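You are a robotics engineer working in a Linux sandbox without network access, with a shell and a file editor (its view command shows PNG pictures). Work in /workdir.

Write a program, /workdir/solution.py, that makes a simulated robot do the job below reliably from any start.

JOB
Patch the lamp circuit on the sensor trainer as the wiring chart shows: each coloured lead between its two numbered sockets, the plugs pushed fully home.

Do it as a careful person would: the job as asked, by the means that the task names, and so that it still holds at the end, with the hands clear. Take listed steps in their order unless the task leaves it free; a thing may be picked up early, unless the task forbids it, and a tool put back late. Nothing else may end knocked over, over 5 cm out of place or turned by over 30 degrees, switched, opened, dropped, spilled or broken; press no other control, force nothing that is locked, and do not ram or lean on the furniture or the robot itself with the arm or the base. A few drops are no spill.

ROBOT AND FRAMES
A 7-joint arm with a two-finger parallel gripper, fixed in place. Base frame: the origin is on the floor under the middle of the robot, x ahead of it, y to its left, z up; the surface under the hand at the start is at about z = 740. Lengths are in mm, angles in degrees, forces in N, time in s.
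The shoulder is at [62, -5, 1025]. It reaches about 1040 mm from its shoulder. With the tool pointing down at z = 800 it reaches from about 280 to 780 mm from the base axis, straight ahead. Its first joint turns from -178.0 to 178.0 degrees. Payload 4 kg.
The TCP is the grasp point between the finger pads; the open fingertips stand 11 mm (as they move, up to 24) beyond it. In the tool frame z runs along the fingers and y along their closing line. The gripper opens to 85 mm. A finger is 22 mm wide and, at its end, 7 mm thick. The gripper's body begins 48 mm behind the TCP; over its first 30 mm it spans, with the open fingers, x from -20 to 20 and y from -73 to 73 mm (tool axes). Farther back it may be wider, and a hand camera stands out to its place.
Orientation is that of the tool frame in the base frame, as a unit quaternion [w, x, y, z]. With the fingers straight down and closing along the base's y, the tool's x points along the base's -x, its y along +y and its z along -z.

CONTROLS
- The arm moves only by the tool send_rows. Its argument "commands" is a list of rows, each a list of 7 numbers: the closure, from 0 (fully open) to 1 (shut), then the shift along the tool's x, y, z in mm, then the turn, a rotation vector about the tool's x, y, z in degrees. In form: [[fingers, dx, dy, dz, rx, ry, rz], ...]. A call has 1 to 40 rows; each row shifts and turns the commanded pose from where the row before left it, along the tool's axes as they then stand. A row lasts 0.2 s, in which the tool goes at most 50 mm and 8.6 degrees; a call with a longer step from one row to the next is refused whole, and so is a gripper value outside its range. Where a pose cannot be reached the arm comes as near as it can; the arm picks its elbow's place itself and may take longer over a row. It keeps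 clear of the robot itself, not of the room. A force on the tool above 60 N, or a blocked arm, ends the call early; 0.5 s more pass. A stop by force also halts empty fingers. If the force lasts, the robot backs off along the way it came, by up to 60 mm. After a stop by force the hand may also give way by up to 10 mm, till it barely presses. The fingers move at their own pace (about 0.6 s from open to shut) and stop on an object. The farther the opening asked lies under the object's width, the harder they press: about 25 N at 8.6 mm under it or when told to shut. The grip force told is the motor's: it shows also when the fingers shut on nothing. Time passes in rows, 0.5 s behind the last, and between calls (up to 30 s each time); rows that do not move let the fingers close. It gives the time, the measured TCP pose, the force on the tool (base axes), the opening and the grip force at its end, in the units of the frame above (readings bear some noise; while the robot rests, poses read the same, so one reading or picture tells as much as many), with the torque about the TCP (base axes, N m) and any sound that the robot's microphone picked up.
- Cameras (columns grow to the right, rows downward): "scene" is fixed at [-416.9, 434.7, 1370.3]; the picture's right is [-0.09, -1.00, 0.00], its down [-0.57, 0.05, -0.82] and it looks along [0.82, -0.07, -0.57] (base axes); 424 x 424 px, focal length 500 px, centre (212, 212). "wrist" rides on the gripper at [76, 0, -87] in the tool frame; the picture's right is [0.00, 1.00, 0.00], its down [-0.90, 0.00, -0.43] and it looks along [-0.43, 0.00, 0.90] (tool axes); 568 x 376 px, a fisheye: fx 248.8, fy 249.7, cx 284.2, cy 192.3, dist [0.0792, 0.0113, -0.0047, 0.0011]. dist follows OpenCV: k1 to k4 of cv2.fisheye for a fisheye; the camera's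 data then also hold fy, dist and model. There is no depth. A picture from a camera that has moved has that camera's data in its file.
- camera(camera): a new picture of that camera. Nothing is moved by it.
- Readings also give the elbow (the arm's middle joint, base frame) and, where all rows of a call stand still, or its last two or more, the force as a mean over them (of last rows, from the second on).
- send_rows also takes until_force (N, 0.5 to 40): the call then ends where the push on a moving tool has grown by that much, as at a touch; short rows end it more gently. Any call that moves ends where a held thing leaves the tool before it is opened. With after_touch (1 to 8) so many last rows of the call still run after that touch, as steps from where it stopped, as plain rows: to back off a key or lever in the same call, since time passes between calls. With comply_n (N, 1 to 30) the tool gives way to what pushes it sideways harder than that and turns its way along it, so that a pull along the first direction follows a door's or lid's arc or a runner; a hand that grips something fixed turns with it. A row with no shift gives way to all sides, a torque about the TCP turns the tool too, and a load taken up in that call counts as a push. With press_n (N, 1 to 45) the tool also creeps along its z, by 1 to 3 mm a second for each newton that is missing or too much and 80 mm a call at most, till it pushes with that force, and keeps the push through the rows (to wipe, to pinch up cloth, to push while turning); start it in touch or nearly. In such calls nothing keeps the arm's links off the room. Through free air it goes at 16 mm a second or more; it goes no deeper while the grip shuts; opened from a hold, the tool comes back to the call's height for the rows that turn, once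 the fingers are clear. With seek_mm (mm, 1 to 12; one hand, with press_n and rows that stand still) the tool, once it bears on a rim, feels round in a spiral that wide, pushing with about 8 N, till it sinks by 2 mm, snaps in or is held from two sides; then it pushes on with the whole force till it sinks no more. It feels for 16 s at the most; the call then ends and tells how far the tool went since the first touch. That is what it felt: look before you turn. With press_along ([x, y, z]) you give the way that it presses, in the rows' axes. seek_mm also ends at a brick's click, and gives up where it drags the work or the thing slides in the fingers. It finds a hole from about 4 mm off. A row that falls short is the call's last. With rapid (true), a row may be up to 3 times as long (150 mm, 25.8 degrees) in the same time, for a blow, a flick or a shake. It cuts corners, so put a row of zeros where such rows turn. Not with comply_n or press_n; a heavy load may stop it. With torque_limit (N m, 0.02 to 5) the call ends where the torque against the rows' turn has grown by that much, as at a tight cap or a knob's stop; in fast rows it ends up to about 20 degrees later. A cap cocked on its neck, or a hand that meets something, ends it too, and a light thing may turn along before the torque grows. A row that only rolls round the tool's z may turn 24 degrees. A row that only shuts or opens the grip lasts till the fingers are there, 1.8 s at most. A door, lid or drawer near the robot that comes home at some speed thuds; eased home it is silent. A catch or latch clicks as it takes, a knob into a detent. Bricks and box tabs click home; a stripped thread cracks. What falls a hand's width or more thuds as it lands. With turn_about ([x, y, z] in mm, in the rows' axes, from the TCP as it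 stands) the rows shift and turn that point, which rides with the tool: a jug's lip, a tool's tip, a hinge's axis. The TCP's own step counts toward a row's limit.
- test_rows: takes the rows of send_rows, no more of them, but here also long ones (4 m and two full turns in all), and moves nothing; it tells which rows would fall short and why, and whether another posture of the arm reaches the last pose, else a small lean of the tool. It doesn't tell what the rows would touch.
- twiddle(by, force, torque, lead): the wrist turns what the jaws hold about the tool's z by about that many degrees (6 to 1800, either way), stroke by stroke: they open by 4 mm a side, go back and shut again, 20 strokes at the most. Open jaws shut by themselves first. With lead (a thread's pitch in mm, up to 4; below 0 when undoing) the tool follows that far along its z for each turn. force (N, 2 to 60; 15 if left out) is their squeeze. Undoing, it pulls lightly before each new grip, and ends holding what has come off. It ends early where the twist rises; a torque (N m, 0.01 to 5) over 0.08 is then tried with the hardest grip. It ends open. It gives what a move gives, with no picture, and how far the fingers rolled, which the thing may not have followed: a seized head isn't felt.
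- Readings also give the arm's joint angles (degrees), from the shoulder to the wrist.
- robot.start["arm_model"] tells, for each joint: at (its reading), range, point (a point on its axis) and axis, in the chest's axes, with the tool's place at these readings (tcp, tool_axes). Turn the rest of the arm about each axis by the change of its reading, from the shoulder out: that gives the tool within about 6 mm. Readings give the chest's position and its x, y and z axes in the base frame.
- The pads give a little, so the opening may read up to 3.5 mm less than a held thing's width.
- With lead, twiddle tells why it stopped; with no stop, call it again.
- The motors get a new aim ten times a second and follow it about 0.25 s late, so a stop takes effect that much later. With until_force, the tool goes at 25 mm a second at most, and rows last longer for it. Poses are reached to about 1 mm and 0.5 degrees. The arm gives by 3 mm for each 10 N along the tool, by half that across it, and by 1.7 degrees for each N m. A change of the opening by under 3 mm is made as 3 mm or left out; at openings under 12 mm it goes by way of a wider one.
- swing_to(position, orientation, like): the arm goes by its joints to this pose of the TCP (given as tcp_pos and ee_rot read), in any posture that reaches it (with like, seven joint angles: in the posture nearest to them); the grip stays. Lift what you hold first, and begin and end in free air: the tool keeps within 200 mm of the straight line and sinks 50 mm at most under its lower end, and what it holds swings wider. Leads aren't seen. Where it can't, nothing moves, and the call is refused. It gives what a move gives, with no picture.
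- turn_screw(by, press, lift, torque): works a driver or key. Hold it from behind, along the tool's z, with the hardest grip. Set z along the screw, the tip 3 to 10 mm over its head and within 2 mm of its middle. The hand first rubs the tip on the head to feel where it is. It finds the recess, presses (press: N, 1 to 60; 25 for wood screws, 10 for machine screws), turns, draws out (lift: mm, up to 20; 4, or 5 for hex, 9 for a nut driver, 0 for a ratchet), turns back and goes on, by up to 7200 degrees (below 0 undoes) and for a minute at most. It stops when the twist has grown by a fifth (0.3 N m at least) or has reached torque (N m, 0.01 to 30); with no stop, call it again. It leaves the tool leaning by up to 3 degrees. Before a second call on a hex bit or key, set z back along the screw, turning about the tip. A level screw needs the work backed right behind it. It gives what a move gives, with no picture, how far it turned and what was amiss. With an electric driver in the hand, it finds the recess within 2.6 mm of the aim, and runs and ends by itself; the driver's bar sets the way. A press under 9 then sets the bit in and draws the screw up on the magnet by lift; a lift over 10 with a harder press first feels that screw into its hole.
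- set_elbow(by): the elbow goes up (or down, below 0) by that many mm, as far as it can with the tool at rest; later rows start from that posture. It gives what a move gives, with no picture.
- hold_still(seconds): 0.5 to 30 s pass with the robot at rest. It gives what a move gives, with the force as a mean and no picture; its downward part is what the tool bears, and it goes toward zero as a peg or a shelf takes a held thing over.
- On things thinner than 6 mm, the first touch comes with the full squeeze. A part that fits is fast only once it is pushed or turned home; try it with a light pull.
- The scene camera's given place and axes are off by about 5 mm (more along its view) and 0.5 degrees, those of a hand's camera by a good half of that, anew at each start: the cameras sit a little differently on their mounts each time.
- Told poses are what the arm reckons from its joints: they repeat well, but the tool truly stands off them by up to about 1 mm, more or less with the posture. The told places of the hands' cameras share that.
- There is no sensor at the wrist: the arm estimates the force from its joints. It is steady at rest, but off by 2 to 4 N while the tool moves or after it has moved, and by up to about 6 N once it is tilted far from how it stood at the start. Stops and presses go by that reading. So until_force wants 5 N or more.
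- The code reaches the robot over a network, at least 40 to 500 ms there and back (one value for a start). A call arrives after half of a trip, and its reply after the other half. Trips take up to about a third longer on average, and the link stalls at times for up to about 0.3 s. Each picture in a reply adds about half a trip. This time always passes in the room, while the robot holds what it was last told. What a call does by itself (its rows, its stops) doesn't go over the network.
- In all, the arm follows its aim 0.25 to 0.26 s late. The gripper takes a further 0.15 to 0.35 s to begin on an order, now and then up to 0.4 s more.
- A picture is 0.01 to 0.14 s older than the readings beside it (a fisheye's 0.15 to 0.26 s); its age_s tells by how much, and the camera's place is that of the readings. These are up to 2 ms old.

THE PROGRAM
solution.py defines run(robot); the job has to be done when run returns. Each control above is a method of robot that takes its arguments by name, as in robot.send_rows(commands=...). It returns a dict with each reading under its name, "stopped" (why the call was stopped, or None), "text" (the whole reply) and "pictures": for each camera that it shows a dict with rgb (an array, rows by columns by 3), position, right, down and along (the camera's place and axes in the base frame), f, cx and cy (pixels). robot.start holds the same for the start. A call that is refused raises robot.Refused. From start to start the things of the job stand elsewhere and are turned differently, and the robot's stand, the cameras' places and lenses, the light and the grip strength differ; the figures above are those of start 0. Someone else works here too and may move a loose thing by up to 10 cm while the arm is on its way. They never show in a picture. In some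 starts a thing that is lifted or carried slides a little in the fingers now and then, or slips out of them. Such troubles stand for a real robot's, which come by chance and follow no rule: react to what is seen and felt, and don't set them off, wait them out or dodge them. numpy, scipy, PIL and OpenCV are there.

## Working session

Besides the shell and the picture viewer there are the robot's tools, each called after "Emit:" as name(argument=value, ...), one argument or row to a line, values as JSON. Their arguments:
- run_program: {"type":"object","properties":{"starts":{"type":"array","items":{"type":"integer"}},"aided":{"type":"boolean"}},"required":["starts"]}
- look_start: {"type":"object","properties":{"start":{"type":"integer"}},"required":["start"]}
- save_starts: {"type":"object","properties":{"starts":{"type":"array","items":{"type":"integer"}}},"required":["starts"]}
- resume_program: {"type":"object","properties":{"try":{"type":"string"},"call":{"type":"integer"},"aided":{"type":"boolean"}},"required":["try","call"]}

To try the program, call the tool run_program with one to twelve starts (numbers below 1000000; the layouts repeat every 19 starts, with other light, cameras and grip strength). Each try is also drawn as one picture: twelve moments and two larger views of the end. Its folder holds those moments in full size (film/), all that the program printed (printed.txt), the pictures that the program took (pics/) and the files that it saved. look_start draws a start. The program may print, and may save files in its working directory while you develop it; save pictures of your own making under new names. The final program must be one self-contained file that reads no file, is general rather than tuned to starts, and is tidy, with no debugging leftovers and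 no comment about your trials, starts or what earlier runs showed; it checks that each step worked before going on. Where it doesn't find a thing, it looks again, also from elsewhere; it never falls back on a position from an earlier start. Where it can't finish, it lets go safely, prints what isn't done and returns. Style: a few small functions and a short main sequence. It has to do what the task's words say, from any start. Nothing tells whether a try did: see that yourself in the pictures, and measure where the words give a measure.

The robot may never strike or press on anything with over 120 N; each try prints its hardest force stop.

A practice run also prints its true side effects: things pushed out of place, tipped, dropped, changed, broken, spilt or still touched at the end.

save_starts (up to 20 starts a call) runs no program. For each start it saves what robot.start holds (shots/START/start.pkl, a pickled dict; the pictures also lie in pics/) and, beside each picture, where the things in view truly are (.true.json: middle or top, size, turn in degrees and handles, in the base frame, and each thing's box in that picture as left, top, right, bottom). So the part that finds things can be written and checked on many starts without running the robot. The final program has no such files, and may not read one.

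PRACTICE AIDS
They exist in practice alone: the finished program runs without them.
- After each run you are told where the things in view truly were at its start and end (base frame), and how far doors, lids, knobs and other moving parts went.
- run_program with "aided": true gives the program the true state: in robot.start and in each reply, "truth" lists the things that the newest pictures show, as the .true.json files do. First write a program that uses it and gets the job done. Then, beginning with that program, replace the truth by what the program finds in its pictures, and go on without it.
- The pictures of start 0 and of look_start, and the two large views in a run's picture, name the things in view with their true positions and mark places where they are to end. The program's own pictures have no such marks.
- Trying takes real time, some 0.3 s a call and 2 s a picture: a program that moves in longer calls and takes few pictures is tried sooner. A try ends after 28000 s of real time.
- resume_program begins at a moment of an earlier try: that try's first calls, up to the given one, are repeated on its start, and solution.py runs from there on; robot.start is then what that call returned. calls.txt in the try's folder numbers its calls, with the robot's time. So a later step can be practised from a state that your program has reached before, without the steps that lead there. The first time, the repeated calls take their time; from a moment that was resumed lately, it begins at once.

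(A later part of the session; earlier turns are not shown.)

Emit:
run_program(
  starts=[38,40,41,42,43,45,47,48,50,51,52,55],
)

```text
start 38: the program ran to its end; ended at 703 s after 306 calls; force stops 0; side effects: none; picture: runs/006_start38/film.png
truly, at the start (base frame, mm): red patch lead middle [274.0, 185.0, 744.0]; red plug middle [314.0, 272.0, 745.0], turned -40.0 degrees; red plug middle [350.0, 234.0, 745.0], turned -39.0 degrees; purple patch lead middle [89.0, 414.0, 743.0]; purple plug middle [100.0, 508.0, 745.0], turned -24.0 degrees; purple plug middle [154.0, 483.0, 745.0], turned -25.0 degrees; green patch lead middle [332.0, 136.0, 743.0]; green plug middle [397.0, 203.0, 745.0], turned -62.0 degrees; green plug middle [425.0, 150.0, 745.0], turned -62.0 degrees; black patch lead middle [144.0, 288.0, 742.0]; black plug middle [204.0, 360.0, 745.0], turned -58.0 degrees; black plug middle [235.0, 309.0, 746.0], turned -58.0 degrees; blue patch lead middle [263.0, 307.0, 743.0]; blue plug middle [309.0, 373.0, 745.0], turned -34.0 degrees; blue plug middle [359.0, 340.0, 745.0], turned -34.0 degrees; sensor trainer middle [378.0, 461.0, 779.0], turned -47.0 degrees
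truly, at the end (base frame, mm): red patch lead middle [296.0, 348.0, 772.0]; red plug middle [299.0, 465.0, 772.0], turned -47.0 degrees; red plug middle [399.0, 356.0, 772.0], turned -48.0 degrees; purple patch lead middle [305.0, 158.0, 743.0]; purple plug middle [316.0, 273.0, 745.0], turned -10.0 degrees; purple plug middle [376.0, 200.0, 745.0], turned -42.0 degrees; green patch lead middle [311.0, 336.0, 775.0]; green plug middle [325.0, 438.0, 772.0], turned 133.0 degrees; green plug middle [424.0, 329.0, 772.0], turned 110.0 degrees; black patch lead middle [233.0, 414.0, 772.0]; black plug middle [250.0, 520.0, 772.0], turned -47.0 degrees; black plug middle [349.0, 411.0, 772.0], turned -48.0 degrees; blue patch lead middle [179.0, 468.0, 763.0]; blue plug middle [225.0, 547.0, 772.0], turned -47.0 degrees; blue plug middle [275.0, 493.0, 772.0], turned -47.0 degrees; sensor trainer middle [375.0, 460.0, 779.0], turned -48.0 degrees
Starting this step again: the fingers shut on 0.0 mm, not on one cable
Starting this step again: the fingers shut on 0.0 mm, not on one cable
Starting this step again: the green lead has slipped out of the fingers
Starting this step again: a move was stopped: stopped in row 10: the force on the tool changed by as much as was asked; the commanded pose now lies on the row's line, as far along as the tool got
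ep
    if len(empty) == 1 or job.tries[colour] % 4 == 0 or lies_ready(job, plugs):
                                                        ~~~~~~~~~~^^^^^^^^^^^^
  File "solution.py", line 1111, in g
    if r is not None or quiet: _say(name, args if quiet else "", "->", _fmt(r))
                                                                       ~~~~^^^
  File "solution.py", line 1092, in _fmt
    if isinstance(x, np.ndarray): return str(x.round(1).tolist()) if x.size < 8 else "."
                                             ~~~~~~~^^^
numpy._core._exceptions._UFuncOutputCastingError: Cannot cast ufunc 'multiply' output from dtype('float64') to dtype('bool') with casting rule 'same_kind'

END t=703 plugged=8 unsnapped=[] tries={'blue': 4, 'black': 3, 'red': 2, 'green': 5, 'purple': 3}

start 40: the program ran to its end; ended at 586 s after 277 calls; force stops 0; side effects: none; picture: runs/006_start40/film.png
truly, at the start (base frame, mm): red patch lead middle [508.0, 160.0, 743.0]; red plug middle [524.0, 253.0, 745.0], turned -29.0 degrees; red plug middle [577.0, 224.0, 745.0], turned -29.0 degrees; purple patch lead middle [349.0, 532.0, 743.0]; purple plug middle [424.0, 589.0, 745.0], turned -71.0 degrees; purple plug middle [444.0, 532.0, 745.0], turned -71.0 degrees; green patch lead middle [556.0, 50.0, 743.0]; green plug middle [562.0, 144.0, 745.0], turned -23.0 degrees; green plug middle [618.0, 121.0, 745.0], turned -23.0 degrees; black patch lead middle [343.0, 315.0, 743.0]; black plug middle [337.0, 409.0, 745.0], turned -15.0 degrees; black plug middle [395.0, 394.0, 745.0], turned -15.0 degrees; blue patch lead middle [426.0, 240.0, 743.0]; blue plug middle [463.0, 327.0, 745.0], turned -41.0 degrees; blue plug middle [508.0, 287.0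, 745.0], turned -41.0 degrees; sensor trainer middle [606.0, 368.0, 779.0], turned -50.0 degrees
truly, at the end (base frame, mm): red patch lead middle [514.0, 267.0, 760.0]; red plug middle [530.0, 377.0, 772.0], turned -49.0 degrees; red plug middle [626.0, 264.0, 772.0], turned -50.0 degrees; purple patch lead middle [574.0, 190.0, 761.0]; purple plug middle [602.0, 292.0, 772.0], turned -50.0 degrees; purple plug middle [674.0, 208.0, 772.0], turned -49.0 degrees; green patch lead middle [538.0, 238.0, 761.0]; green plug middle [554.0, 348.0, 772.0], turned -49.0 degrees; green plug middle [650.0, 236.0, 772.0], turned -50.0 degrees; black patch lead middle [466.0, 323.0, 760.0]; black plug middle [482.0, 433.0, 772.0], turned -49.0 degrees; black plug middle [578.0, 320.0, 772.0], turned -50.0 degrees; blue patch lead middle [415.0, 376.0, 758.0]; blue plug middle [458.0, 461.0, 772.0], turned -50.0 degrees; blue plug middle [506.0, 405.0, 772.0], turned -50.0 degrees; sensor trainer middle [606.0, 368.0, 779.0], turned -50.0 degrees
Starting this step again: the purple lead has slipped out of the fingers
END t=585 plugged=10 unsnapped=[] tries={'blue': 2, 'black': 3, 'red': 2, 'green': 2, 'purple': 4}

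start 41: the program ran to its end; ended at 205 s after 83 calls; force stops 0; side effects: none; picture: runs/006_start41/film.png
truly, at the start (base frame, mm): red patch lead middle [359.0, 339.0, 743.0]; red plug middle [430.0, 391.0, 745.0], turned -75.0 degrees; red plug middle [456.0, 345.0, 745.0], turned -73.0 degrees; purple patch lead middle [182.0, 571.0, 743.0]; purple plug middle [242.0, 645.0, 745.0], turned -57.0 degrees; purple plug middle [274.0, 594.0, 745.0], turned -57.0 degrees; green patch lead middle [469.0, 231.0, 743.0]; green plug middle [521.0, 310.0, 745.0], turned -52.0 degrees; green plug middle [558.0, 263.0, 745.0], turned -52.0 degrees; black patch lead middle [277.0, 484.0, 743.0]; black plug middle [312.0, 572.0, 745.0], turned -40.0 degrees; black plug middle [358.0, 533.0, 745.0], turned -40.0 degrees; blue patch lead middle [339.0, 426.0, 743.0]; blue plug middle [389.0, 506.0, 745.0], turned -50.0 degrees; blue plug middle [426.0, 461.0, 745.0], turned -50.0 degrees
truly, at the end (base frame, mm): red patch lead middle [649.0, 347.0, 745.0]; red plug middle [554.0, 351.0, 745.0], turned -76.0 degrees; red plug middle [571.0, 305.0, 745.0], turned -82.0 degrees; purple patch lead middle [182.0, 571.0, 743.0]; purple plug middle [242.0, 645.0, 745.0], turned -57.0 degrees; purple plug middle [274.0, 594.0, 745.0], turned -57.0 degrees; green patch lead middle [469.0, 231.0, 743.0]; green plug middle [521.0, 310.0, 745.0], turned -52.0 degrees; green plug middle [558.0, 263.0, 745.0], turned -52.0 degrees; black patch lead middle [354.0, 362.0, 743.0]; black plug middle [403.0, 443.0, 745.0], turned -52.0 degrees; black plug middle [444.0, 392.0, 745.0], turned -51.0 degrees; blue patch lead middle [316.0, 559.0, 760.0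]; blue plug middle [357.0, 646.0, 772.0], turned -48.0 degrees; blue plug middle [406.0, 591.0, 772.0], turned -48.0 degrees; sensor trainer middle [507.0, 558.0, 779.0], turned -48.0 degrees
Starting this step again: the red lead has slipped out of the fingers
ep
    if len(empty) == 1 or job.tries[colour] % 4 == 0 or lies_ready(job, plugs):
                                                        ~~~~~~~~~~^^^^^^^^^^^^
  File "solution.py", line 1111, in g
    if r is not None or quiet: _say(name, args if quiet else "", "->", _fmt(r))
                                                                       ~~~~^^^
  File "solution.py", line 1092, in _fmt
    if isinstance(x, np.ndarray): return str(x.round(1).tolist()) if x.size < 8 else "."
                                             ~~~~~~~^^^
numpy._core._exceptions._UFuncOutputCastingError: Cannot cast ufunc 'multiply' output from dtype('float64') to dtype('bool') with casting rule 'same_kind'

END t=205 plugged=2 unsnapped=[] tries={'blue': 3, 'black': 2}

start 42: the program ran to its end; ended at 746 s after 308 calls; force stops 0; side effects: none; picture: runs/006_start42/film.png
truly, at the start (base frame, mm): red patch lead middle [385.0, 253.0, 743.0]; red plug middle [408.0, 349.0, 745.0], turned -34.0 degrees; red plug middle [452.0, 312.0, 746.0], turned -25.0 degrees; purple patch lead middle [189.0, 526.0, 743.0]; purple plug middle [203.0, 619.0, 745.0], turned -27.0 degrees; purple plug middle [256.0, 592.0, 745.0], turned -27.0 degrees; green patch lead middle [460.0, 225.0, 744.0]; green plug middle [507.0, 303.0, 745.0], turned -50.0 degrees; green plug middle [549.0, 263.0, 745.0], turned -48.0 degrees; black patch lead middle [240.0, 340.0, 742.0]; black plug middle [272.0, 429.0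, 745.0], turned -38.0 degrees; black plug middle [319.0, 391.0, 745.0], turned -38.0 degrees; blue patch lead middle [292.0, 416.0, 749.0]; blue plug middle [326.0, 504.0, 745.0], turned -40.0 degrees; blue plug middle [372.0, 465.0, 745.0], turned -40.0 degrees
truly, at the end (base frame, mm): red patch lead middle [368.0, 449.0, 762.0]; red plug middle [479.0, 448.0, 772.0], turned 132.0 degrees; red plug middle [380.0, 558.0, 772.0], turned 132.0 degrees; purple patch lead middle [426.0, 376.0, 764.0]; purple plug middle [454.0, 476.0, 772.0], turned -48.0 degrees; purple plug middle [529.0, 393.0, 772.0], turned -48.0 degrees; green patch lead middle [394.0, 418.0, 763.0]; green plug middle [405.0, 530.0, 772.0], turned -70.0 degrees; green plug middle [504.0, 421.0, 772.0], turned -48.0 degrees; black patch lead middle [317.0, 503.0, 761.0]; black plug middle [330.0, 613.0, 772.0], turned -48.0 degrees; black plug middle [429.0, 503.0, 772.0], turned -48.0 degrees; blue patch lead middle [266.0, 552.0, 759.0]; blue plug middle [305.0, 640.0, 772.0], turned -48.0 degrees; blue plug middle [355.0, 585.0, 772.0], turned -48.0 degrees; sensor trainer middle [456.0, 552.0, 779.0], turned -48.0 degrees
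Starting this step again: the red lead has slipped out of the fingers
END t=746 plugged=10 unsnapped=[] tries={'blue': 3, 'black': 2, 'red': 4, 'green': 2, 'purple': 4}

start 43: the program ran to its end; ended at 669 s after 318 calls; force stops 0; side effects: none; picture: runs/006_start43/film.png
truly, at the start (base frame, mm): red patch lead middle [330.0, 341.0, 744.0]; red plug middle [371.0, 427.0, 746.0], turned -44.0 degrees; red plug middle [414.0, 385.0, 745.0], turned -45.0 degrees; purple patch lead middle [104.0, 619.0, 743.0]; purple plug middle [182.0, 673.0, 745.0], turned -74.0 degrees; purple plug middle [199.0, 616.0, 745.0], turned -74.0 degrees; green patch lead middle [431.0, 264.0, 743.0]; green plug middle [454.0, 355.0, 745.0], turned -33.0 degrees; green plug middle [504.0, 323.0, 745.0], turned -33.0 degrees; black patch lead middle [229.0, 494.0, 743.0]; black plug middle [247.0, 585.0, 745.0], turned -28.0 degrees; black plug middle [299.0, 557.0, 745.0], turned -32.0 degrees; blue patch lead middle [290.0, 389.0, 743.0]; blue plug middle [276.0, 481.0, 745.0], turned -11.0 degrees; blue plug middle [333.0, 473.0, 745.0], turned -9.0 degrees; sensor trainer middle [483.0, 537.0, 779.0], turned -46.0 degrees
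truly, at the end (base frame, mm): red patch lead middle [395.0, 433.0, 760.0]; red plug middle [407.0, 541.0, 772.0], turned -46.0 degrees; red plug middle [509.0, 434.0, 772.0], turned -47.0 degrees; purple patch lead middle [104.0, 619.0, 743.0]; purple plug middle [182.0, 673.0, 745.0], turned -74.0 degrees; purple plug middle [199.0, 616.0, 745.0], turned -74.0 degrees; green patch lead middle [422.0, 403.0, 761.0]; green plug middle [432.0, 514.0, 772.0], turned -46.0 degrees; green plug middle [534.0, 407.0, 772.0], turned -46.0 degrees; black patch lead middle [386.0, 495.0, 760.0]; black plug middle [354.0, 593.0, 772.0], turned -46.0 degrees; black plug middle [458.0, 487.0, 772.0], turned -47.0 degrees; blue patch lead middle [289.0, 538.0, 758.0]; blue plug middle [330.0, 622.0, 772.0], turned -47.0 degrees; blue plug middle [381.0, 568.0, 772.0], turned -46.0 degrees; sensor trainer middle [483.0, 537.0, 779.0], turned -46.0 degrees
Starting this step again: the fingers shut on 0.0 mm, not on one cable
ep
    if len(empty) == 1 or job.tries[colour] % 4 == 0 or lies_ready(job, plugs):
                                                        ~~~~~~~~~~^^^^^^^^^^^^
  File "solution.py", line 1111, in g
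    if r is not None or quiet: _say(name, args if quiet else "", "->", _fmt(r))
                                                                       ~~~~^^^
  File "solution.py", line 1092, in _fmt
    if isinstance(x, np.ndarray): return str(x.round(1).tolist()) if x.size < 8 else "."
                                             ~~~~~~~^^^
numpy._core._exceptions._UFuncOutputCastingError: Cannot cast ufunc 'multiply' output from dtype('float64') to dtype('bool') with casting rule 'same_kind'

END t=668 plugged=8 unsnapped=[] tries={'blue': 5, 'black': 7, 'red': 3, 'green': 2, 'purple': 1}

start 45: the program ran to its end; ended at 781 s after 337 calls; force stops 0; side effects: none; picture: runs/006_start45/film.png
truly, at the start (base frame, mm): red patch lead middle [454.0, 136.0, 743.0]; red plug middle [476.0, 228.0, 745.0], turned -32.0 degrees; red plug middle [527.0, 196.0, 745.0], turned -32.0 degrees; purple patch lead middle [215.0, 386.0, 743.0]; purple plug middle [269.0, 463.0, 745.0], turned -53.0 degrees; purple plug middle [305.0, 415.0, 745.0], turned -53.0 degrees; green patch lead middle [468.0, 50.0, 744.0]; green plug middle [527.0, 123.0, 746.0], turned -55.0 degrees; green plug middle [556.0, 78.0, 745.0], turned -54.0 degrees; black patch lead middle [298.0, 300.0, 743.0]; black plug middle [350.0, 378.0, 745.0], turned -52.0 degrees; black plug middle [387.0, 331.0, 745.0], turned -52.0 degrees; blue patch lead middle [379.0, 234.0, 743.0]; blue plug middle [422.0, 318.0, 745.0], turned -45.0 degrees; blue plug middle [464.0, 276.0, 745.0], turned -45.0 degrees; sensor trainer middle [528.0, 360.0, 779.0], turned -41.0 degrees
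truly, at the end (base frame, mm): red patch lead middle [454.0, 246.0, 760.0]; red plug middle [453.0, 356.0, 772.0], turned -40.0 degrees; red plug middle [565.0, 260.0, 772.0], turned -41.0 degrees; purple patch lead middle [522.0, 181.0, 764.0]; purple plug middle [537.0, 284.0, 772.0], turned -40.0 degrees; purple plug middle [621.0, 212.0, 772.0], turned -40.0 degrees; green patch lead middle [482.0, 221.0, 761.0]; green plug middle [481.0, 332.0, 772.0], turned -40.0 degrees; green plug middle [593.0, 236.0, 772.0], turned -41.0 degrees; black patch lead middle [408.0, 288.0, 759.0]; black plug middle [394.0, 402.0, 772.0], turned -40.0 degrees; black plug middle [509.0, 308.0, 772.0], turned -41.0 degrees; blue patch lead middle [339.0, 339.0, 757.0]; blue plug middle [424.0, 380.0, 772.0], turned 139.0 degrees; blue plug middle [368.0, 428.0, 772.0], turned 140.0 degrees; sensor trainer middle [529.0, 360.0, 779.0], turned -40.0 degrees
Starting this step again: the blue lead has slipped out of the fingers
Starting this step again: a move was stopped: stopped in row 6: the force on the tool changed by as much as was asked; the commanded pose now lies on the row's line, as far along as the tool got
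Starting this step again: the hand has no room at the lead
Starting this step again: the hand has no room at the lead
Starting this step again: a move was stopped: stopped in row 6: the force on the tool changed by as much as was asked; the commanded pose now lies on the row's line, as far along as the tool got
END t=780 plugged=10 unsnapped=[] tries={'blue': 5, 'black': 6, 'red': 2, 'green': 2, 'purple': 3}

start 47: the program ran to its end; ended at 642 s after 291 calls; force stops 0; side effects: none; picture: runs/006_start47/film.png
truly, at the start (base frame, mm): red patch lead middle [308.0, 189.0, 743.0]; red plug middle [333.0, 280.0, 745.0], turned -34.0 degrees; red plug middle [383.0, 246.0, 745.0], turned -34.0 degrees; purple patch lead middle [97.0, 455.0, 743.0]; purple plug middle [141.0, 539.0, 745.0], turned -46.0 degrees; purple plug middle [183.0, 496.0, 745.0], turned -46.0 degrees; green patch lead middle [424.0, 136.0, 743.0]; green plug middle [431.0, 230.0, 745.0], turned -23.0 degrees; green plug middle [487.0, 206.0, 745.0], turned -23.0 degrees; black patch lead middle [126.0, 350.0, 743.0]; black plug middle [174.0, 431.0, 745.0], turned -49.0 degrees; black plug middle [213.0, 385.0, 745.0], turned -50.0 degrees; blue patch lead middle [247.0, 283.0, 743.0]; blue plug middle [284.0, 370.0, 745.0], turned -41.0 degrees; blue plug middle [330.0, 330.0, 745.0], turned -41.0 degrees
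truly, at the end (base frame, mm): red patch lead middle [355.0, 308.0, 760.0]; red plug middle [363.0, 418.0, 772.0], turned -45.0 degrees; red plug middle [467.0, 313.0, 772.0], turned -45.0 degrees; purple patch lead middle [415.0, 242.0, 763.0]; purple plug middle [441.0, 340.0, 772.0], turned -45.0 degrees; purple plug middle [519.0, 261.0, 772.0], turned -45.0 degrees; green patch lead middle [381.0, 281.0, 761.0]; green plug middle [389.0, 392.0, 772.0], turned -45.0 degrees; green plug middle [493.0, 287.0, 772.0], turned -45.0 degrees; black patch lead middle [305.0, 358.0, 761.0]; black plug middle [311.0, 471.0, 772.0], turned -45.0 degrees; black plug middle [415.0, 366.0, 772.0], turned -45.0 degrees; blue patch lead middle [248.0, 409.0, 760.0]; blue plug middle [285.0, 497.0, 772.0], turned -45.0 degrees; blue plug middle [337.0, 445.0, 772.0], turned -45.0 degrees; sensor trainer middle [439.0, 416.0, 779.0], turned -45.0 degrees
END t=642 plugged=10 unsnapped=[] tries={'blue': 2, 'black': 3, 'red': 2, 'green': 2, 'purple': 5}

start 48: the program ran to its end; ended at 660 s after 315 calls; force stops 0; side effects: none; picture: runs/006_start48/film.png
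truly, at the start (base frame, mm): red patch lead middle [545.0, 223.0, 743.0]; red plug middle [557.0, 308.0, 745.0], turned -16.0 degrees; red plug middle [615.0, 292.0, 745.0], turned -16.0 degrees; purple patch lead middle [304.0, 449.0, 743.0]; purple plug middle [343.0, 535.0, 745.0], turned -43.0 degrees; purple plug middle [387.0, 495.0, 745.0], turned -43.0 degrees; green patch lead middle [539.0, 139.0, 743.0]; green plug middle [608.0, 203.0, 745.0], turned -66.0 degrees; green plug middle [633.0, 148.0, 745.0], turned -66.0 degrees; black patch lead middle [350.0, 349.0, 743.0]; black plug middle [378.0, 439.0, 745.0], turned -35.0 degrees; black plug middle [427.0, 404.0, 745.0], turned -35.0 degrees; blue patch lead middle [432.0, 287.0, 743.0]; blue plug middle [468.0, 374.0, 745.0], turned -41.0 degrees; blue plug middle [514.0, 334.0, 745.0], turned -41.0 degrees; sensor trainer middle [625.0, 420.0, 779.0], turned -47.0 degrees
truly, at the end (base frame, mm): red patch lead middle [533.0, 323.0, 761.0]; red plug middle [550.0, 426.0, 772.0], turned -47.0 degrees; red plug middle [650.0, 317.0, 772.0], turned -48.0 degrees; purple patch lead middle [598.0, 244.0, 763.0]; purple plug middle [625.0, 344.0, 772.0], turned -47.0 degrees; purple plug middle [700.0, 262.0, 772.0], turned -47.0 degrees; green patch lead middle [563.0, 288.0, 762.0]; green plug middle [575.0, 398.0, 772.0], turned -47.0 degrees; green plug middle [675.0, 290.0, 772.0], turned -48.0 degrees; black patch lead middle [490.0, 368.0, 760.0]; black plug middle [500.0, 480.0, 772.0], turned -47.0 degrees; black plug middle [600.0, 371.0, 772.0], turned -48.0 degrees; blue patch lead middle [435.0, 421.0, 758.0]; blue plug middle [474.0, 507.0, 772.0], turned -47.0 degrees; blue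 plug middle [524.0, 453.0, 772.0], turned -47.0 degrees; sensor trainer middle [625.0, 420.0, 779.0], turned -47.0 degrees
Starting this step again: the fingers shut on 0.0 mm, not on a plug
Starting this step again: the fingers shut on 0.0 mm, not on a plug
END t=659 plugged=10 unsnapped=[] tries={'blue': 2, 'black': 8, 'red': 2, 'green': 2, 'purple': 3}

start 50: the program ran to its end; ended at 804 s after 384 calls; force stops 0; side effects: none; picture: runs/006_start50/film.png
truly, at the start (base frame, mm): red patch lead middle [382.0, 324.0, 744.0]; red plug middle [436.0, 394.0, 746.0], turned -60.0 degrees; red plug middle [476.0, 352.0, 745.0], turned -55.0 degrees; purple patch lead middle [137.0, 497.0, 742.0]; purple plug middle [180.0, 581.0, 745.0], turned -45.0 degrees; purple plug middle [222.0, 539.0, 746.0], turned -45.0 degrees; green patch lead middle [486.0, 260.0, 743.0]; green plug middle [531.0, 343.0, 745.0], turned -47.0 degrees; green plug middle [572.0, 298.0, 745.0], turned -48.0 degrees; black patch lead middle [241.0, 520.0, 743.0]; black plug middle [289.0, 601.0, 745.0], turned -49.0 degrees; black plug middle [328.0, 556.0, 745.0], turned -49.0 degrees; blue patch lead middle [334.0, 385.0, 745.0]; blue plug middle [376.0, 473.0, 745.0], turned -44.0 degrees; blue plug middle [414.0, 427.0, 745.0], turned -41.0 degrees; sensor trainer middle [507.0, 537.0, 779.0], turned -52.0 degrees
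truly, at the end (base frame, mm): red patch lead middle [555.0, 373.0, 766.0]; red plug middle [489.0, 415.0, 746.0], turned 50.0 degrees; red plug middle [475.0, 382.0, 747.0], turned 97.0 degrees; purple patch lead middle [468.0, 364.0, 760.0]; purple plug middle [502.0, 462.0, 772.0], turned -52.0 degrees; purple plug middle [571.0, 375.0, 772.0], turned -52.0 degrees; green patch lead middle [435.0, 416.0, 758.0]; green plug middle [456.0, 520.0, 772.0], turned -52.0 degrees; green plug middle [548.0, 404.0, 772.0], turned -52.0 degrees; black patch lead middle [377.0, 508.0, 765.0]; black plug middle [479.0, 492.0, 772.0], turned -52.0 degrees; black plug middle [388.0, 608.0, 772.0], turned -51.0 degrees; blue patch lead middle [321.0, 550.0, 762.0]; blue plug middle [365.0, 637.0, 772.0], turned -52.0 degrees; blue plug middle [411.0, 579.0, 772.0], turned -52.0 degrees; sensor trainer middle [509.0, 538.0, 779.0], turned -52.0 degrees
Starting this step again: the hand has no room at the lead
Starting this step again: the hand has no room at the lead
Starting this step again: the fingers shut on 0.0 mm, not on one cable
Starting this step again: the red lead has slipped out of the fingers
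Starting this step again: the hand has no room at the lead
Starting this step again: the hand has no room at the lead
Starting this step again: the hand has no room at the lead
Starting this step again: the hand has no room at the lead
Starting this step again: the hand has no room at the lead
Starting this step again: the hand has no room at the lead
Starting this step again: the hand has no room at the lead
Starting this step again: the hand has no room at the lead
Starting this step again: the hand has no room at the lead
Starting this step again: the hand has no room at the lead
Starting this step again: a move was stopped: stopped in row 1: the force on the tool changed by as much as was asked; the commanded pose now lies on the row's line, as far along as the tool got
Starting this step again: no green plug is seen pin first in the fingers
Not done: no red plug is fully home in socket 4.
Not done: no red plug is fully home in socket 8.
END t=804 plugged=8 unsnapped=[] tries={'blue': 3, 'black': 5, 'red': 12, 'green': 6, 'purple': 3}

start 51: the program ran to its end; ended at 544 s after 276 calls; force stops 0; side effects: none; picture: runs/006_start51/film.png
truly, at the start (base frame, mm): red patch lead middle [512.0, 219.0, 743.0]; red plug middle [514.0, 310.0, 745.0], turned -14.0 degrees; red plug middle [573.0, 296.0, 745.0], turned -14.0 degrees; purple patch lead middle [350.0, 518.0, 743.0]; purple plug middle [375.0, 609.0, 745.0], turned -33.0 degrees; purple plug middle [425.0, 576.0, 745.0], turned -33.0 degrees; green patch lead middle [545.0, 110.0, 742.0]; green plug middle [551.0, 204.0, 745.0], turned -22.0 degrees; green plug middle [607.0, 181.0, 745.0], turned -22.0 degrees; black patch lead middle [320.0, 424.0, 746.0]; black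 plug middle [353.0, 514.0, 746.0], turned -39.0 degrees; black plug middle [396.0, 475.0, 745.0], turned -37.0 degrees; blue patch lead middle [381.0, 371.0, 744.0]; blue plug middle [444.0, 437.0, 745.0], turned -63.0 degrees; blue plug middle [477.0, 387.0, 745.0], turned -61.0 degrees; sensor trainer middle [594.0, 440.0, 779.0], turned -44.0 degrees
truly, at the end (base frame, mm): red patch lead middle [509.0, 334.0, 760.0]; red plug middle [518.0, 441.0, 772.0], turned -44.0 degrees; red plug middle [624.0, 338.0, 772.0], turned -45.0 degrees; purple patch lead middle [576.0, 262.0, 763.0]; purple plug middle [597.0, 364.0, 772.0], turned -44.0 degrees; purple plug middle [677.0, 286.0, 772.0], turned -45.0 degrees; green patch lead middle [538.0, 304.0, 761.0]; green plug middle [545.0, 415.0, 772.0], turned -44.0 degrees; green plug middle [650.0, 312.0, 772.0], turned -45.0 degrees; black patch lead middle [460.0, 382.0, 759.0]; black plug middle [465.0, 493.0, 772.0], turned -44.0 degrees; black plug middle [571.0, 390.0, 772.0], turned -45.0 degrees; blue patch lead middle [404.0, 431.0, 757.0]; blue plug middle [439.0, 519.0, 772.0], turned -44.0 degrees; blue plug middle [492.0, 467.0, 772.0], turned -44.0 degrees; sensor trainer middle [594.0, 440.0, 779.0], turned -44.0 degrees
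END t=544 plugged=10 unsnapped=[] tries={'blue': 2, 'black': 3, 'red': 2, 'green': 2, 'purple': 4}

start 52: the program ran to its end; ended at 549 s after 286 calls; force stops 0; side effects: none; picture: runs/006_start52/film.png
truly, at the start (base frame, mm): red patch lead middle [373.0, 350.0, 742.0]; red plug middle [390.0, 443.0, 746.0], turned -29.0 degrees; red plug middle [442.0, 414.0, 745.0], turned -29.0 degrees; purple patch lead middle [186.0, 603.0, 743.0]; purple plug middle [257.0, 665.0, 745.0], turned -67.0 degrees; purple plug middle [281.0, 610.0, 745.0], turned -67.0 degrees; green patch lead middle [480.0, 338.0, 743.0]; green plug middle [518.0, 424.0, 745.0], turned -42.0 degrees; green plug middle [562.0, 384.0, 745.0], turned -42.0 degrees; black patch lead middle [303.0, 478.0, 744.0]; black plug middle [322.0, 572.0, 745.0], turned -27.0 degrees; black plug middle [366.0, 543.0, 745.0], turned -25.0 degrees; blue patch lead middle [382.0, 456.0, 743.0]; blue plug middle [426.0, 539.0, 745.0], turned -46.0 degrees; blue plug middle [467.0, 496.0, 745.0], turned -46.0 degrees
truly, at the end (base frame, mm): red patch lead middle [437.0, 461.0, 762.0]; red plug middle [442.0, 572.0, 772.0], turned -44.0 degrees; red plug middle [549.0, 469.0, 772.0], turned -44.0 degrees; purple patch lead middle [186.0, 603.0, 743.0]; purple plug middle [257.0, 665.0, 745.0], turned -67.0 degrees; purple plug middle [281.0, 610.0, 745.0], turned -67.0 degrees; green patch lead middle [463.0, 435.0, 768.0]; green plug middle [469.0, 546.0, 772.0], turned -44.0 degrees; green plug middle [575.0, 444.0, 772.0], turned -44.0 degrees; black patch lead middle [320.0, 550.0, 748.0]; black plug middle [389.0, 623.0, 772.0], turned -44.0 degrees; black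 plug middle [375.0, 589.0, 745.0], turned -31.0 degrees; blue patch lead middle [332.0, 559.0, 755.0]; blue plug middle [363.0, 649.0, 772.0], turned -44.0 degrees; blue plug middle [415.0, 598.0, 772.0], turned -44.0 degrees; sensor trainer middle [518.0, 571.0, 779.0], turned -44.0 degrees
Starting this step again: the hand has no room at the lead
Starting this step again: the hand has no room at the lead
Starting this step again: the hand has no room at the lead
Starting this step again: the black plug is not where it was seen
Starting this step again: the fingers shut on 0.0 mm, not on a plug
Starting this step again: the fingers shut on 0.0 mm, not on a plug
Starting this step again: the fingers shut on 0.0 mm, not on a plug
Starting this step again: a move was stopped: stopped in row 6: the force on the tool changed by as much as was asked; the commanded pose now lies on the row's line, as far along as the tool got
Starting this step again: the fingers shut on 0.0 mm, not on a plug
Starting this step again: the fingers shut on 0.0 mm, not on a plug
Starting this step again: the fingers shut on 0.0 mm, not on a plug
ep
    if len(empty) == 1 or job.tries[colour] % 4 == 0 or lies_ready(job, plugs):
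                                                        ~~~~~~~~~~^^^^^^^^^^^^
  File "solution.py", line 1111, in g
    if r is not None or quiet: _say(name, args if quiet else "", "->", _fmt(r))
                                                                       ~~~~^^^
  File "solution.py", line 1092, in _fmt
    if isinstance(x, np.ndarray): return str(x.round(1).tolist()) if x.size < 8 else "."
                                             ~~~~~~~^^^
numpy._core._exceptions._UFuncOutputCastingError: Cannot cast ufunc 'multiply' output from dtype('float64') to dtype('bool') with casting rule 'same_kind'

END t=549 plugged=7 unsnapped=[] tries={'blue': 2, 'black': 12, 'red': 3, 'green': 3, 'purple': 1}

start 55: the program ran to its end; ended at 576 s after 273 calls; force stops 0; side effects: none; picture: runs/006_start55/film.png
truly, at the start (base frame, mm): red patch lead middle [446.0, 168.0, 743.0]; red plug middle [515.0, 233.0, 745.0], turned -65.0 degrees; red plug middle [540.0, 179.0, 745.0], turned -65.0 degrees; purple patch lead middle [341.0, 458.0, 743.0]; purple plug middle [340.0, 552.0, 745.0], turned -18.0 degrees; purple plug middle [397.0, 534.0, 745.0], turned -18.0 degrees; green patch lead middle [527.0, 83.0, 743.0]; green plug middle [579.0, 161.0, 745.0], turned -52.0 degrees; green plug middle [616.0, 114.0, 745.0], turned -52.0 degrees; black patch lead middle [267.0, 372.0, 743.0]; black plug middle [339.0, 433.0, 746.0], turned -68.0 degrees; black plug middle [361.0, 378.0, 745.0], turned -68.0 degrees; blue patch lead middle [380.0, 247.0, 743.0]; blue plug middle [446.0, 315.0, 745.0], turned -63.0 degrees; blue plug middle [474.0, 261.0, 745.0], turned -63.0 degrees
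truly, at the end (base frame, mm): red patch lead middle [492.0, 238.0, 760.0]; red plug middle [488.0, 349.0, 772.0], turned -38.0 degrees; red plug middle [603.0, 256.0, 772.0], turned -39.0 degrees; purple patch lead middle [558.0, 181.0, 760.0]; purple plug middle [574.0, 279.0, 772.0], turned -39.0 degrees; purple plug middle [661.0, 210.0, 772.0], turned -39.0 degrees; green patch lead middle [522.0, 215.0, 761.0]; green plug middle [517.0, 326.0, 772.0], turned -39.0 degrees; green plug middle [632.0, 233.0, 772.0], turned -39.0 degrees; black patch lead middle [435.0, 284.0, 760.0]; black plug middle [430.0, 395.0, 772.0], turned -39.0 degrees; black plug middle [545.0, 303.0, 772.0], turned -39.0 degrees; blue patch lead middle [375.0, 327.0, 757.0]; blue plug middle [401.0, 418.0, 772.0], turned -39.0 degrees; blue plug middle [459.0, 372.0, 772.0], turned -39.0 degrees; sensor trainer middle [564.0, 355.0, 779.0], turned -39.0 degrees
Starting this step again: the black lead has slipped out of the fingers
END t=575 plugged=10 unsnapped=[] tries={'blue': 2, 'black': 3, 'red': 2, 'green': 2, 'purple': 5}
```

```bash
cd /workdir && cat dev.py && cat mk.sh && cat tr.py && ls runs
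```

```text
# ================= development tracer (not part of the final program) =================
import pickle as _pk, traceback as _tb, time as _time
_LOG, _TR, _S = [], [], {"job": None, "arm": None, "stack": []}
def _t():
    return _S["arm"].reading["time"] if _S["arm"] else 0
def _say(*a):
    _TR.append("%6.1f " % _t() + "  " * len(_S["stack"]) + " ".join(str(x) for x in a))
def _fmt(x):
    job = _S["job"]
    if isinstance(x, Plug):
        l = job.trainer.local(x.frame.origin); return "%s(%.0f,%.0f,%.0f° %.2f)" % (x.colour, l[0], l[1], wrap(x.frame.yaw - job.trainer.yaw), x.score)
    if isinstance(x, Frame):
        if job is None: return "F(%s %.1f)" % (x.origin.round(1), x.yaw)
        l = job.trainer.local(x.origin); return "F(%.1f,%.1f,%.0f°)" % (l[0], l[1], wrap(x.yaw - job.trainer.yaw))
    if isinstance(x, np.ndarray): return str(x.round(1).tolist()) if x.size < 8 else "."
    if isinstance(x, (list, tuple)): return "[" + ",".join(map(_fmt, x)) + "]" if len(x) < 7 else "."
    if isinstance(x, (float, np.floating)): return "%.2f" % x
    if isinstance(x, (str, int, bool, np.bool_, np.integer, type(None))): return str(x)
    return "."
def _wrap(name, quiet=False):
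    f = globals()[name]
    def g(*a, **k):
        for x in a:
            if isinstance(x, Job): _S["job"] = x
        args = " ".join(s for s in map(_fmt, a) if s != ".")
        if not quiet: _say(name, args)
        _S["stack"].append(name)
        try: r = f(*a, **k)
        except Trouble as e:
            _S["stack"].pop()
            if not getattr(e, "said", 0): _say("!!", name, e); e.said = 1
            raise
        _S["stack"].pop()
        if r is not None or quiet: _say(name, args if quiet else "", "->", _fmt(r))
        if name == "survey":
            j = _S["job"]; _say("   trainer", j.trainer.origin.round(1), "%.2f" % j.trainer.yaw, "plugged", sorted(j.plugged), "unsnapped", sorted(set(j.plugged) - j.snapped), "loose", j.loose)
        if name == "begin": _say(r.wiring, r.arm.mount.round(2), r.trainer.origin.round(1), "%.2f" % r.trainer.yaw, r.trainer.local(r.chart.origin).round())
        return r
    globals()[name] = g
for _n in _LOUD.split():
    if _n in globals(): _wrap(_n)
for _n in _QUIET.split():
    if _n in globals(): _wrap(_n, True)
_view, _send, _init = Arm.view, Arm.send, Arm.__init__
def _dinit(self, robot):
    _init(self, robot); _S["arm"] = self
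def _dview(self):
    v = _view(self); j = _S["job"]
    _LOG.append(dict(kind=(_S["stack"] or ["?"])[-1], pic=v.picture, mount=self.mount.copy(), reading={k: x for k, x in self.reading.items() if k != "pictures"},
                     tr=j and (j.trainer.origin.copy(), j.trainer.yaw), chart=j and (j.chart.origin, j.chart.yaw), done=j and dict(j.plugged)))
    _say("pic", len(_LOG) - 1)
    return v
def _dsend(self, steps, rest=0, guard=None, **k):
    if _t() > _CAP: raise RuntimeError("dev time cap")
    try: _send(self, steps, rest, guard, **k)
    finally:
        j, r = _S["job"], self.reading
        heard = r["text"][r["text"].find("heard"):][:30].split("\n")[0] if "heard" in r["text"] else ""
        if j and (r["stopped"] or heard or _VERBOSE & set(_S["stack"][-1:])):
            _say(".", j.trainer.local(self.tool.origin).round(1), "F", (np.array(r["contact_force"]) @ j.trainer.axes).round(1), "gap", r["finger_gap"], str(r["stopped"] or "")[:40], heard)
Arm.view, Arm.send, Arm.__init__ = _dview, _dsend, _dinit
_run = run
def run(robot):
    try: _run(robot)
    except Exception: print(_tb.format_exc()[-700:]); _say(_tb.format_exc())
    finally:
        j = _S["job"]
        if j: print("END t=%.0f plugged=%d unsnapped=%s tries=%s" % (_t(), len(j.plugged), sorted(set(j.plugged) - j.snapped), dict(j.tries)))
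        open("trace.txt", "w").write("\n".join(_TR) + "\n"); _pk.dump(_LOG, open("log.pkl", "wb"))
#!/bin/sh
cd /workdir
{ cat main.py; cat <<'X'
_LOUD = "begin calibrate survey put_down pinch_cable carry take line_up feel_into push_home push_again plug_in let_go"
_QUIET = "spot_trainer find_plugs lies_ready next_carry plug_site bight_site clear_spot plug_in_hand"
_VERBOSE = {"feel_into", "push_home", "carry", "pinch_cable", "shut_on_plug"}
_CAP = 900
X
cat dev.py; } > solution.py
python3 -c "import solution"
import sys,re
run=sys.argv[1]; t0=float(sys.argv[2]) if len(sys.argv)>2 else 0; t1=float(sys.argv[3]) if len(sys.argv)>3 else 1e9
verbose=len(sys.argv)>4
out=''
for l in open(f'/workdir/runs/{run}/trace.txt'):
    try: t=float(l[:6]); s=l[7:].strip()
    except: print(l.rstrip()); continue
    if not t0<=t<=t1: continue
    s=s.replace(', ',',')
    if verbose: print('%.0f'%t,s[:130]); continue
    w=s.split()[0]
    if w=='survey': out+='\n%.0f:'%t
    elif w=='pic': out+=' #'+s.split()[1]
    elif w=='trainer': out+=' L'+s.split('loose')[1] if 'set()' not in s else ''
    elif w=='find_plugs': out+=' '+s.split('->')[1].strip()
    elif w=='first_move': out+=' FM'+s.split('->')[1].strip()
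    elif w=='grip_site': out+=' site '+s[10:].replace(' -> F','@')
    elif w=='take' and '->' in s: out+=' took'+s.split('->')[1]
    elif w=='plug_in_hand': out+=' hand'+s.split('->')[1]
    elif w=='line_up' and '->' not in s: out+=' up'+s.split()[2]
    elif w=='feel_into' and '->' in s: out+=' IN' if 'True' in s else ' MISS'
    elif w=='!!': out+=' !!'+s[3:60]
    elif w=='.': out+=' snap' if 'snap' in s else ' thud' if 'thud' in s else ' stop' if 'stopped' in s else ''
    elif w in('clear_spot',): out+=' spot'+s.split('->')[1]
    elif w in ('take','plug_in','next_lead','shut_on_plug','line_up','feel_into','push_home','begin','calibrate','spot_trainer') or '->' in s or w[0]=='{': pass
    else: out+=' '+w
print(out)
002_start0
003_start0
004_start2
004_start5
004_start9
005_start19
005_start21
005_start23
005_start24
005_start26
005_start28
006_start38
006_start40
006_start41
006_start42
006_start43
006_start45
006_start47
006_start48
006_start50
006_start51
006_start52
006_start55
```

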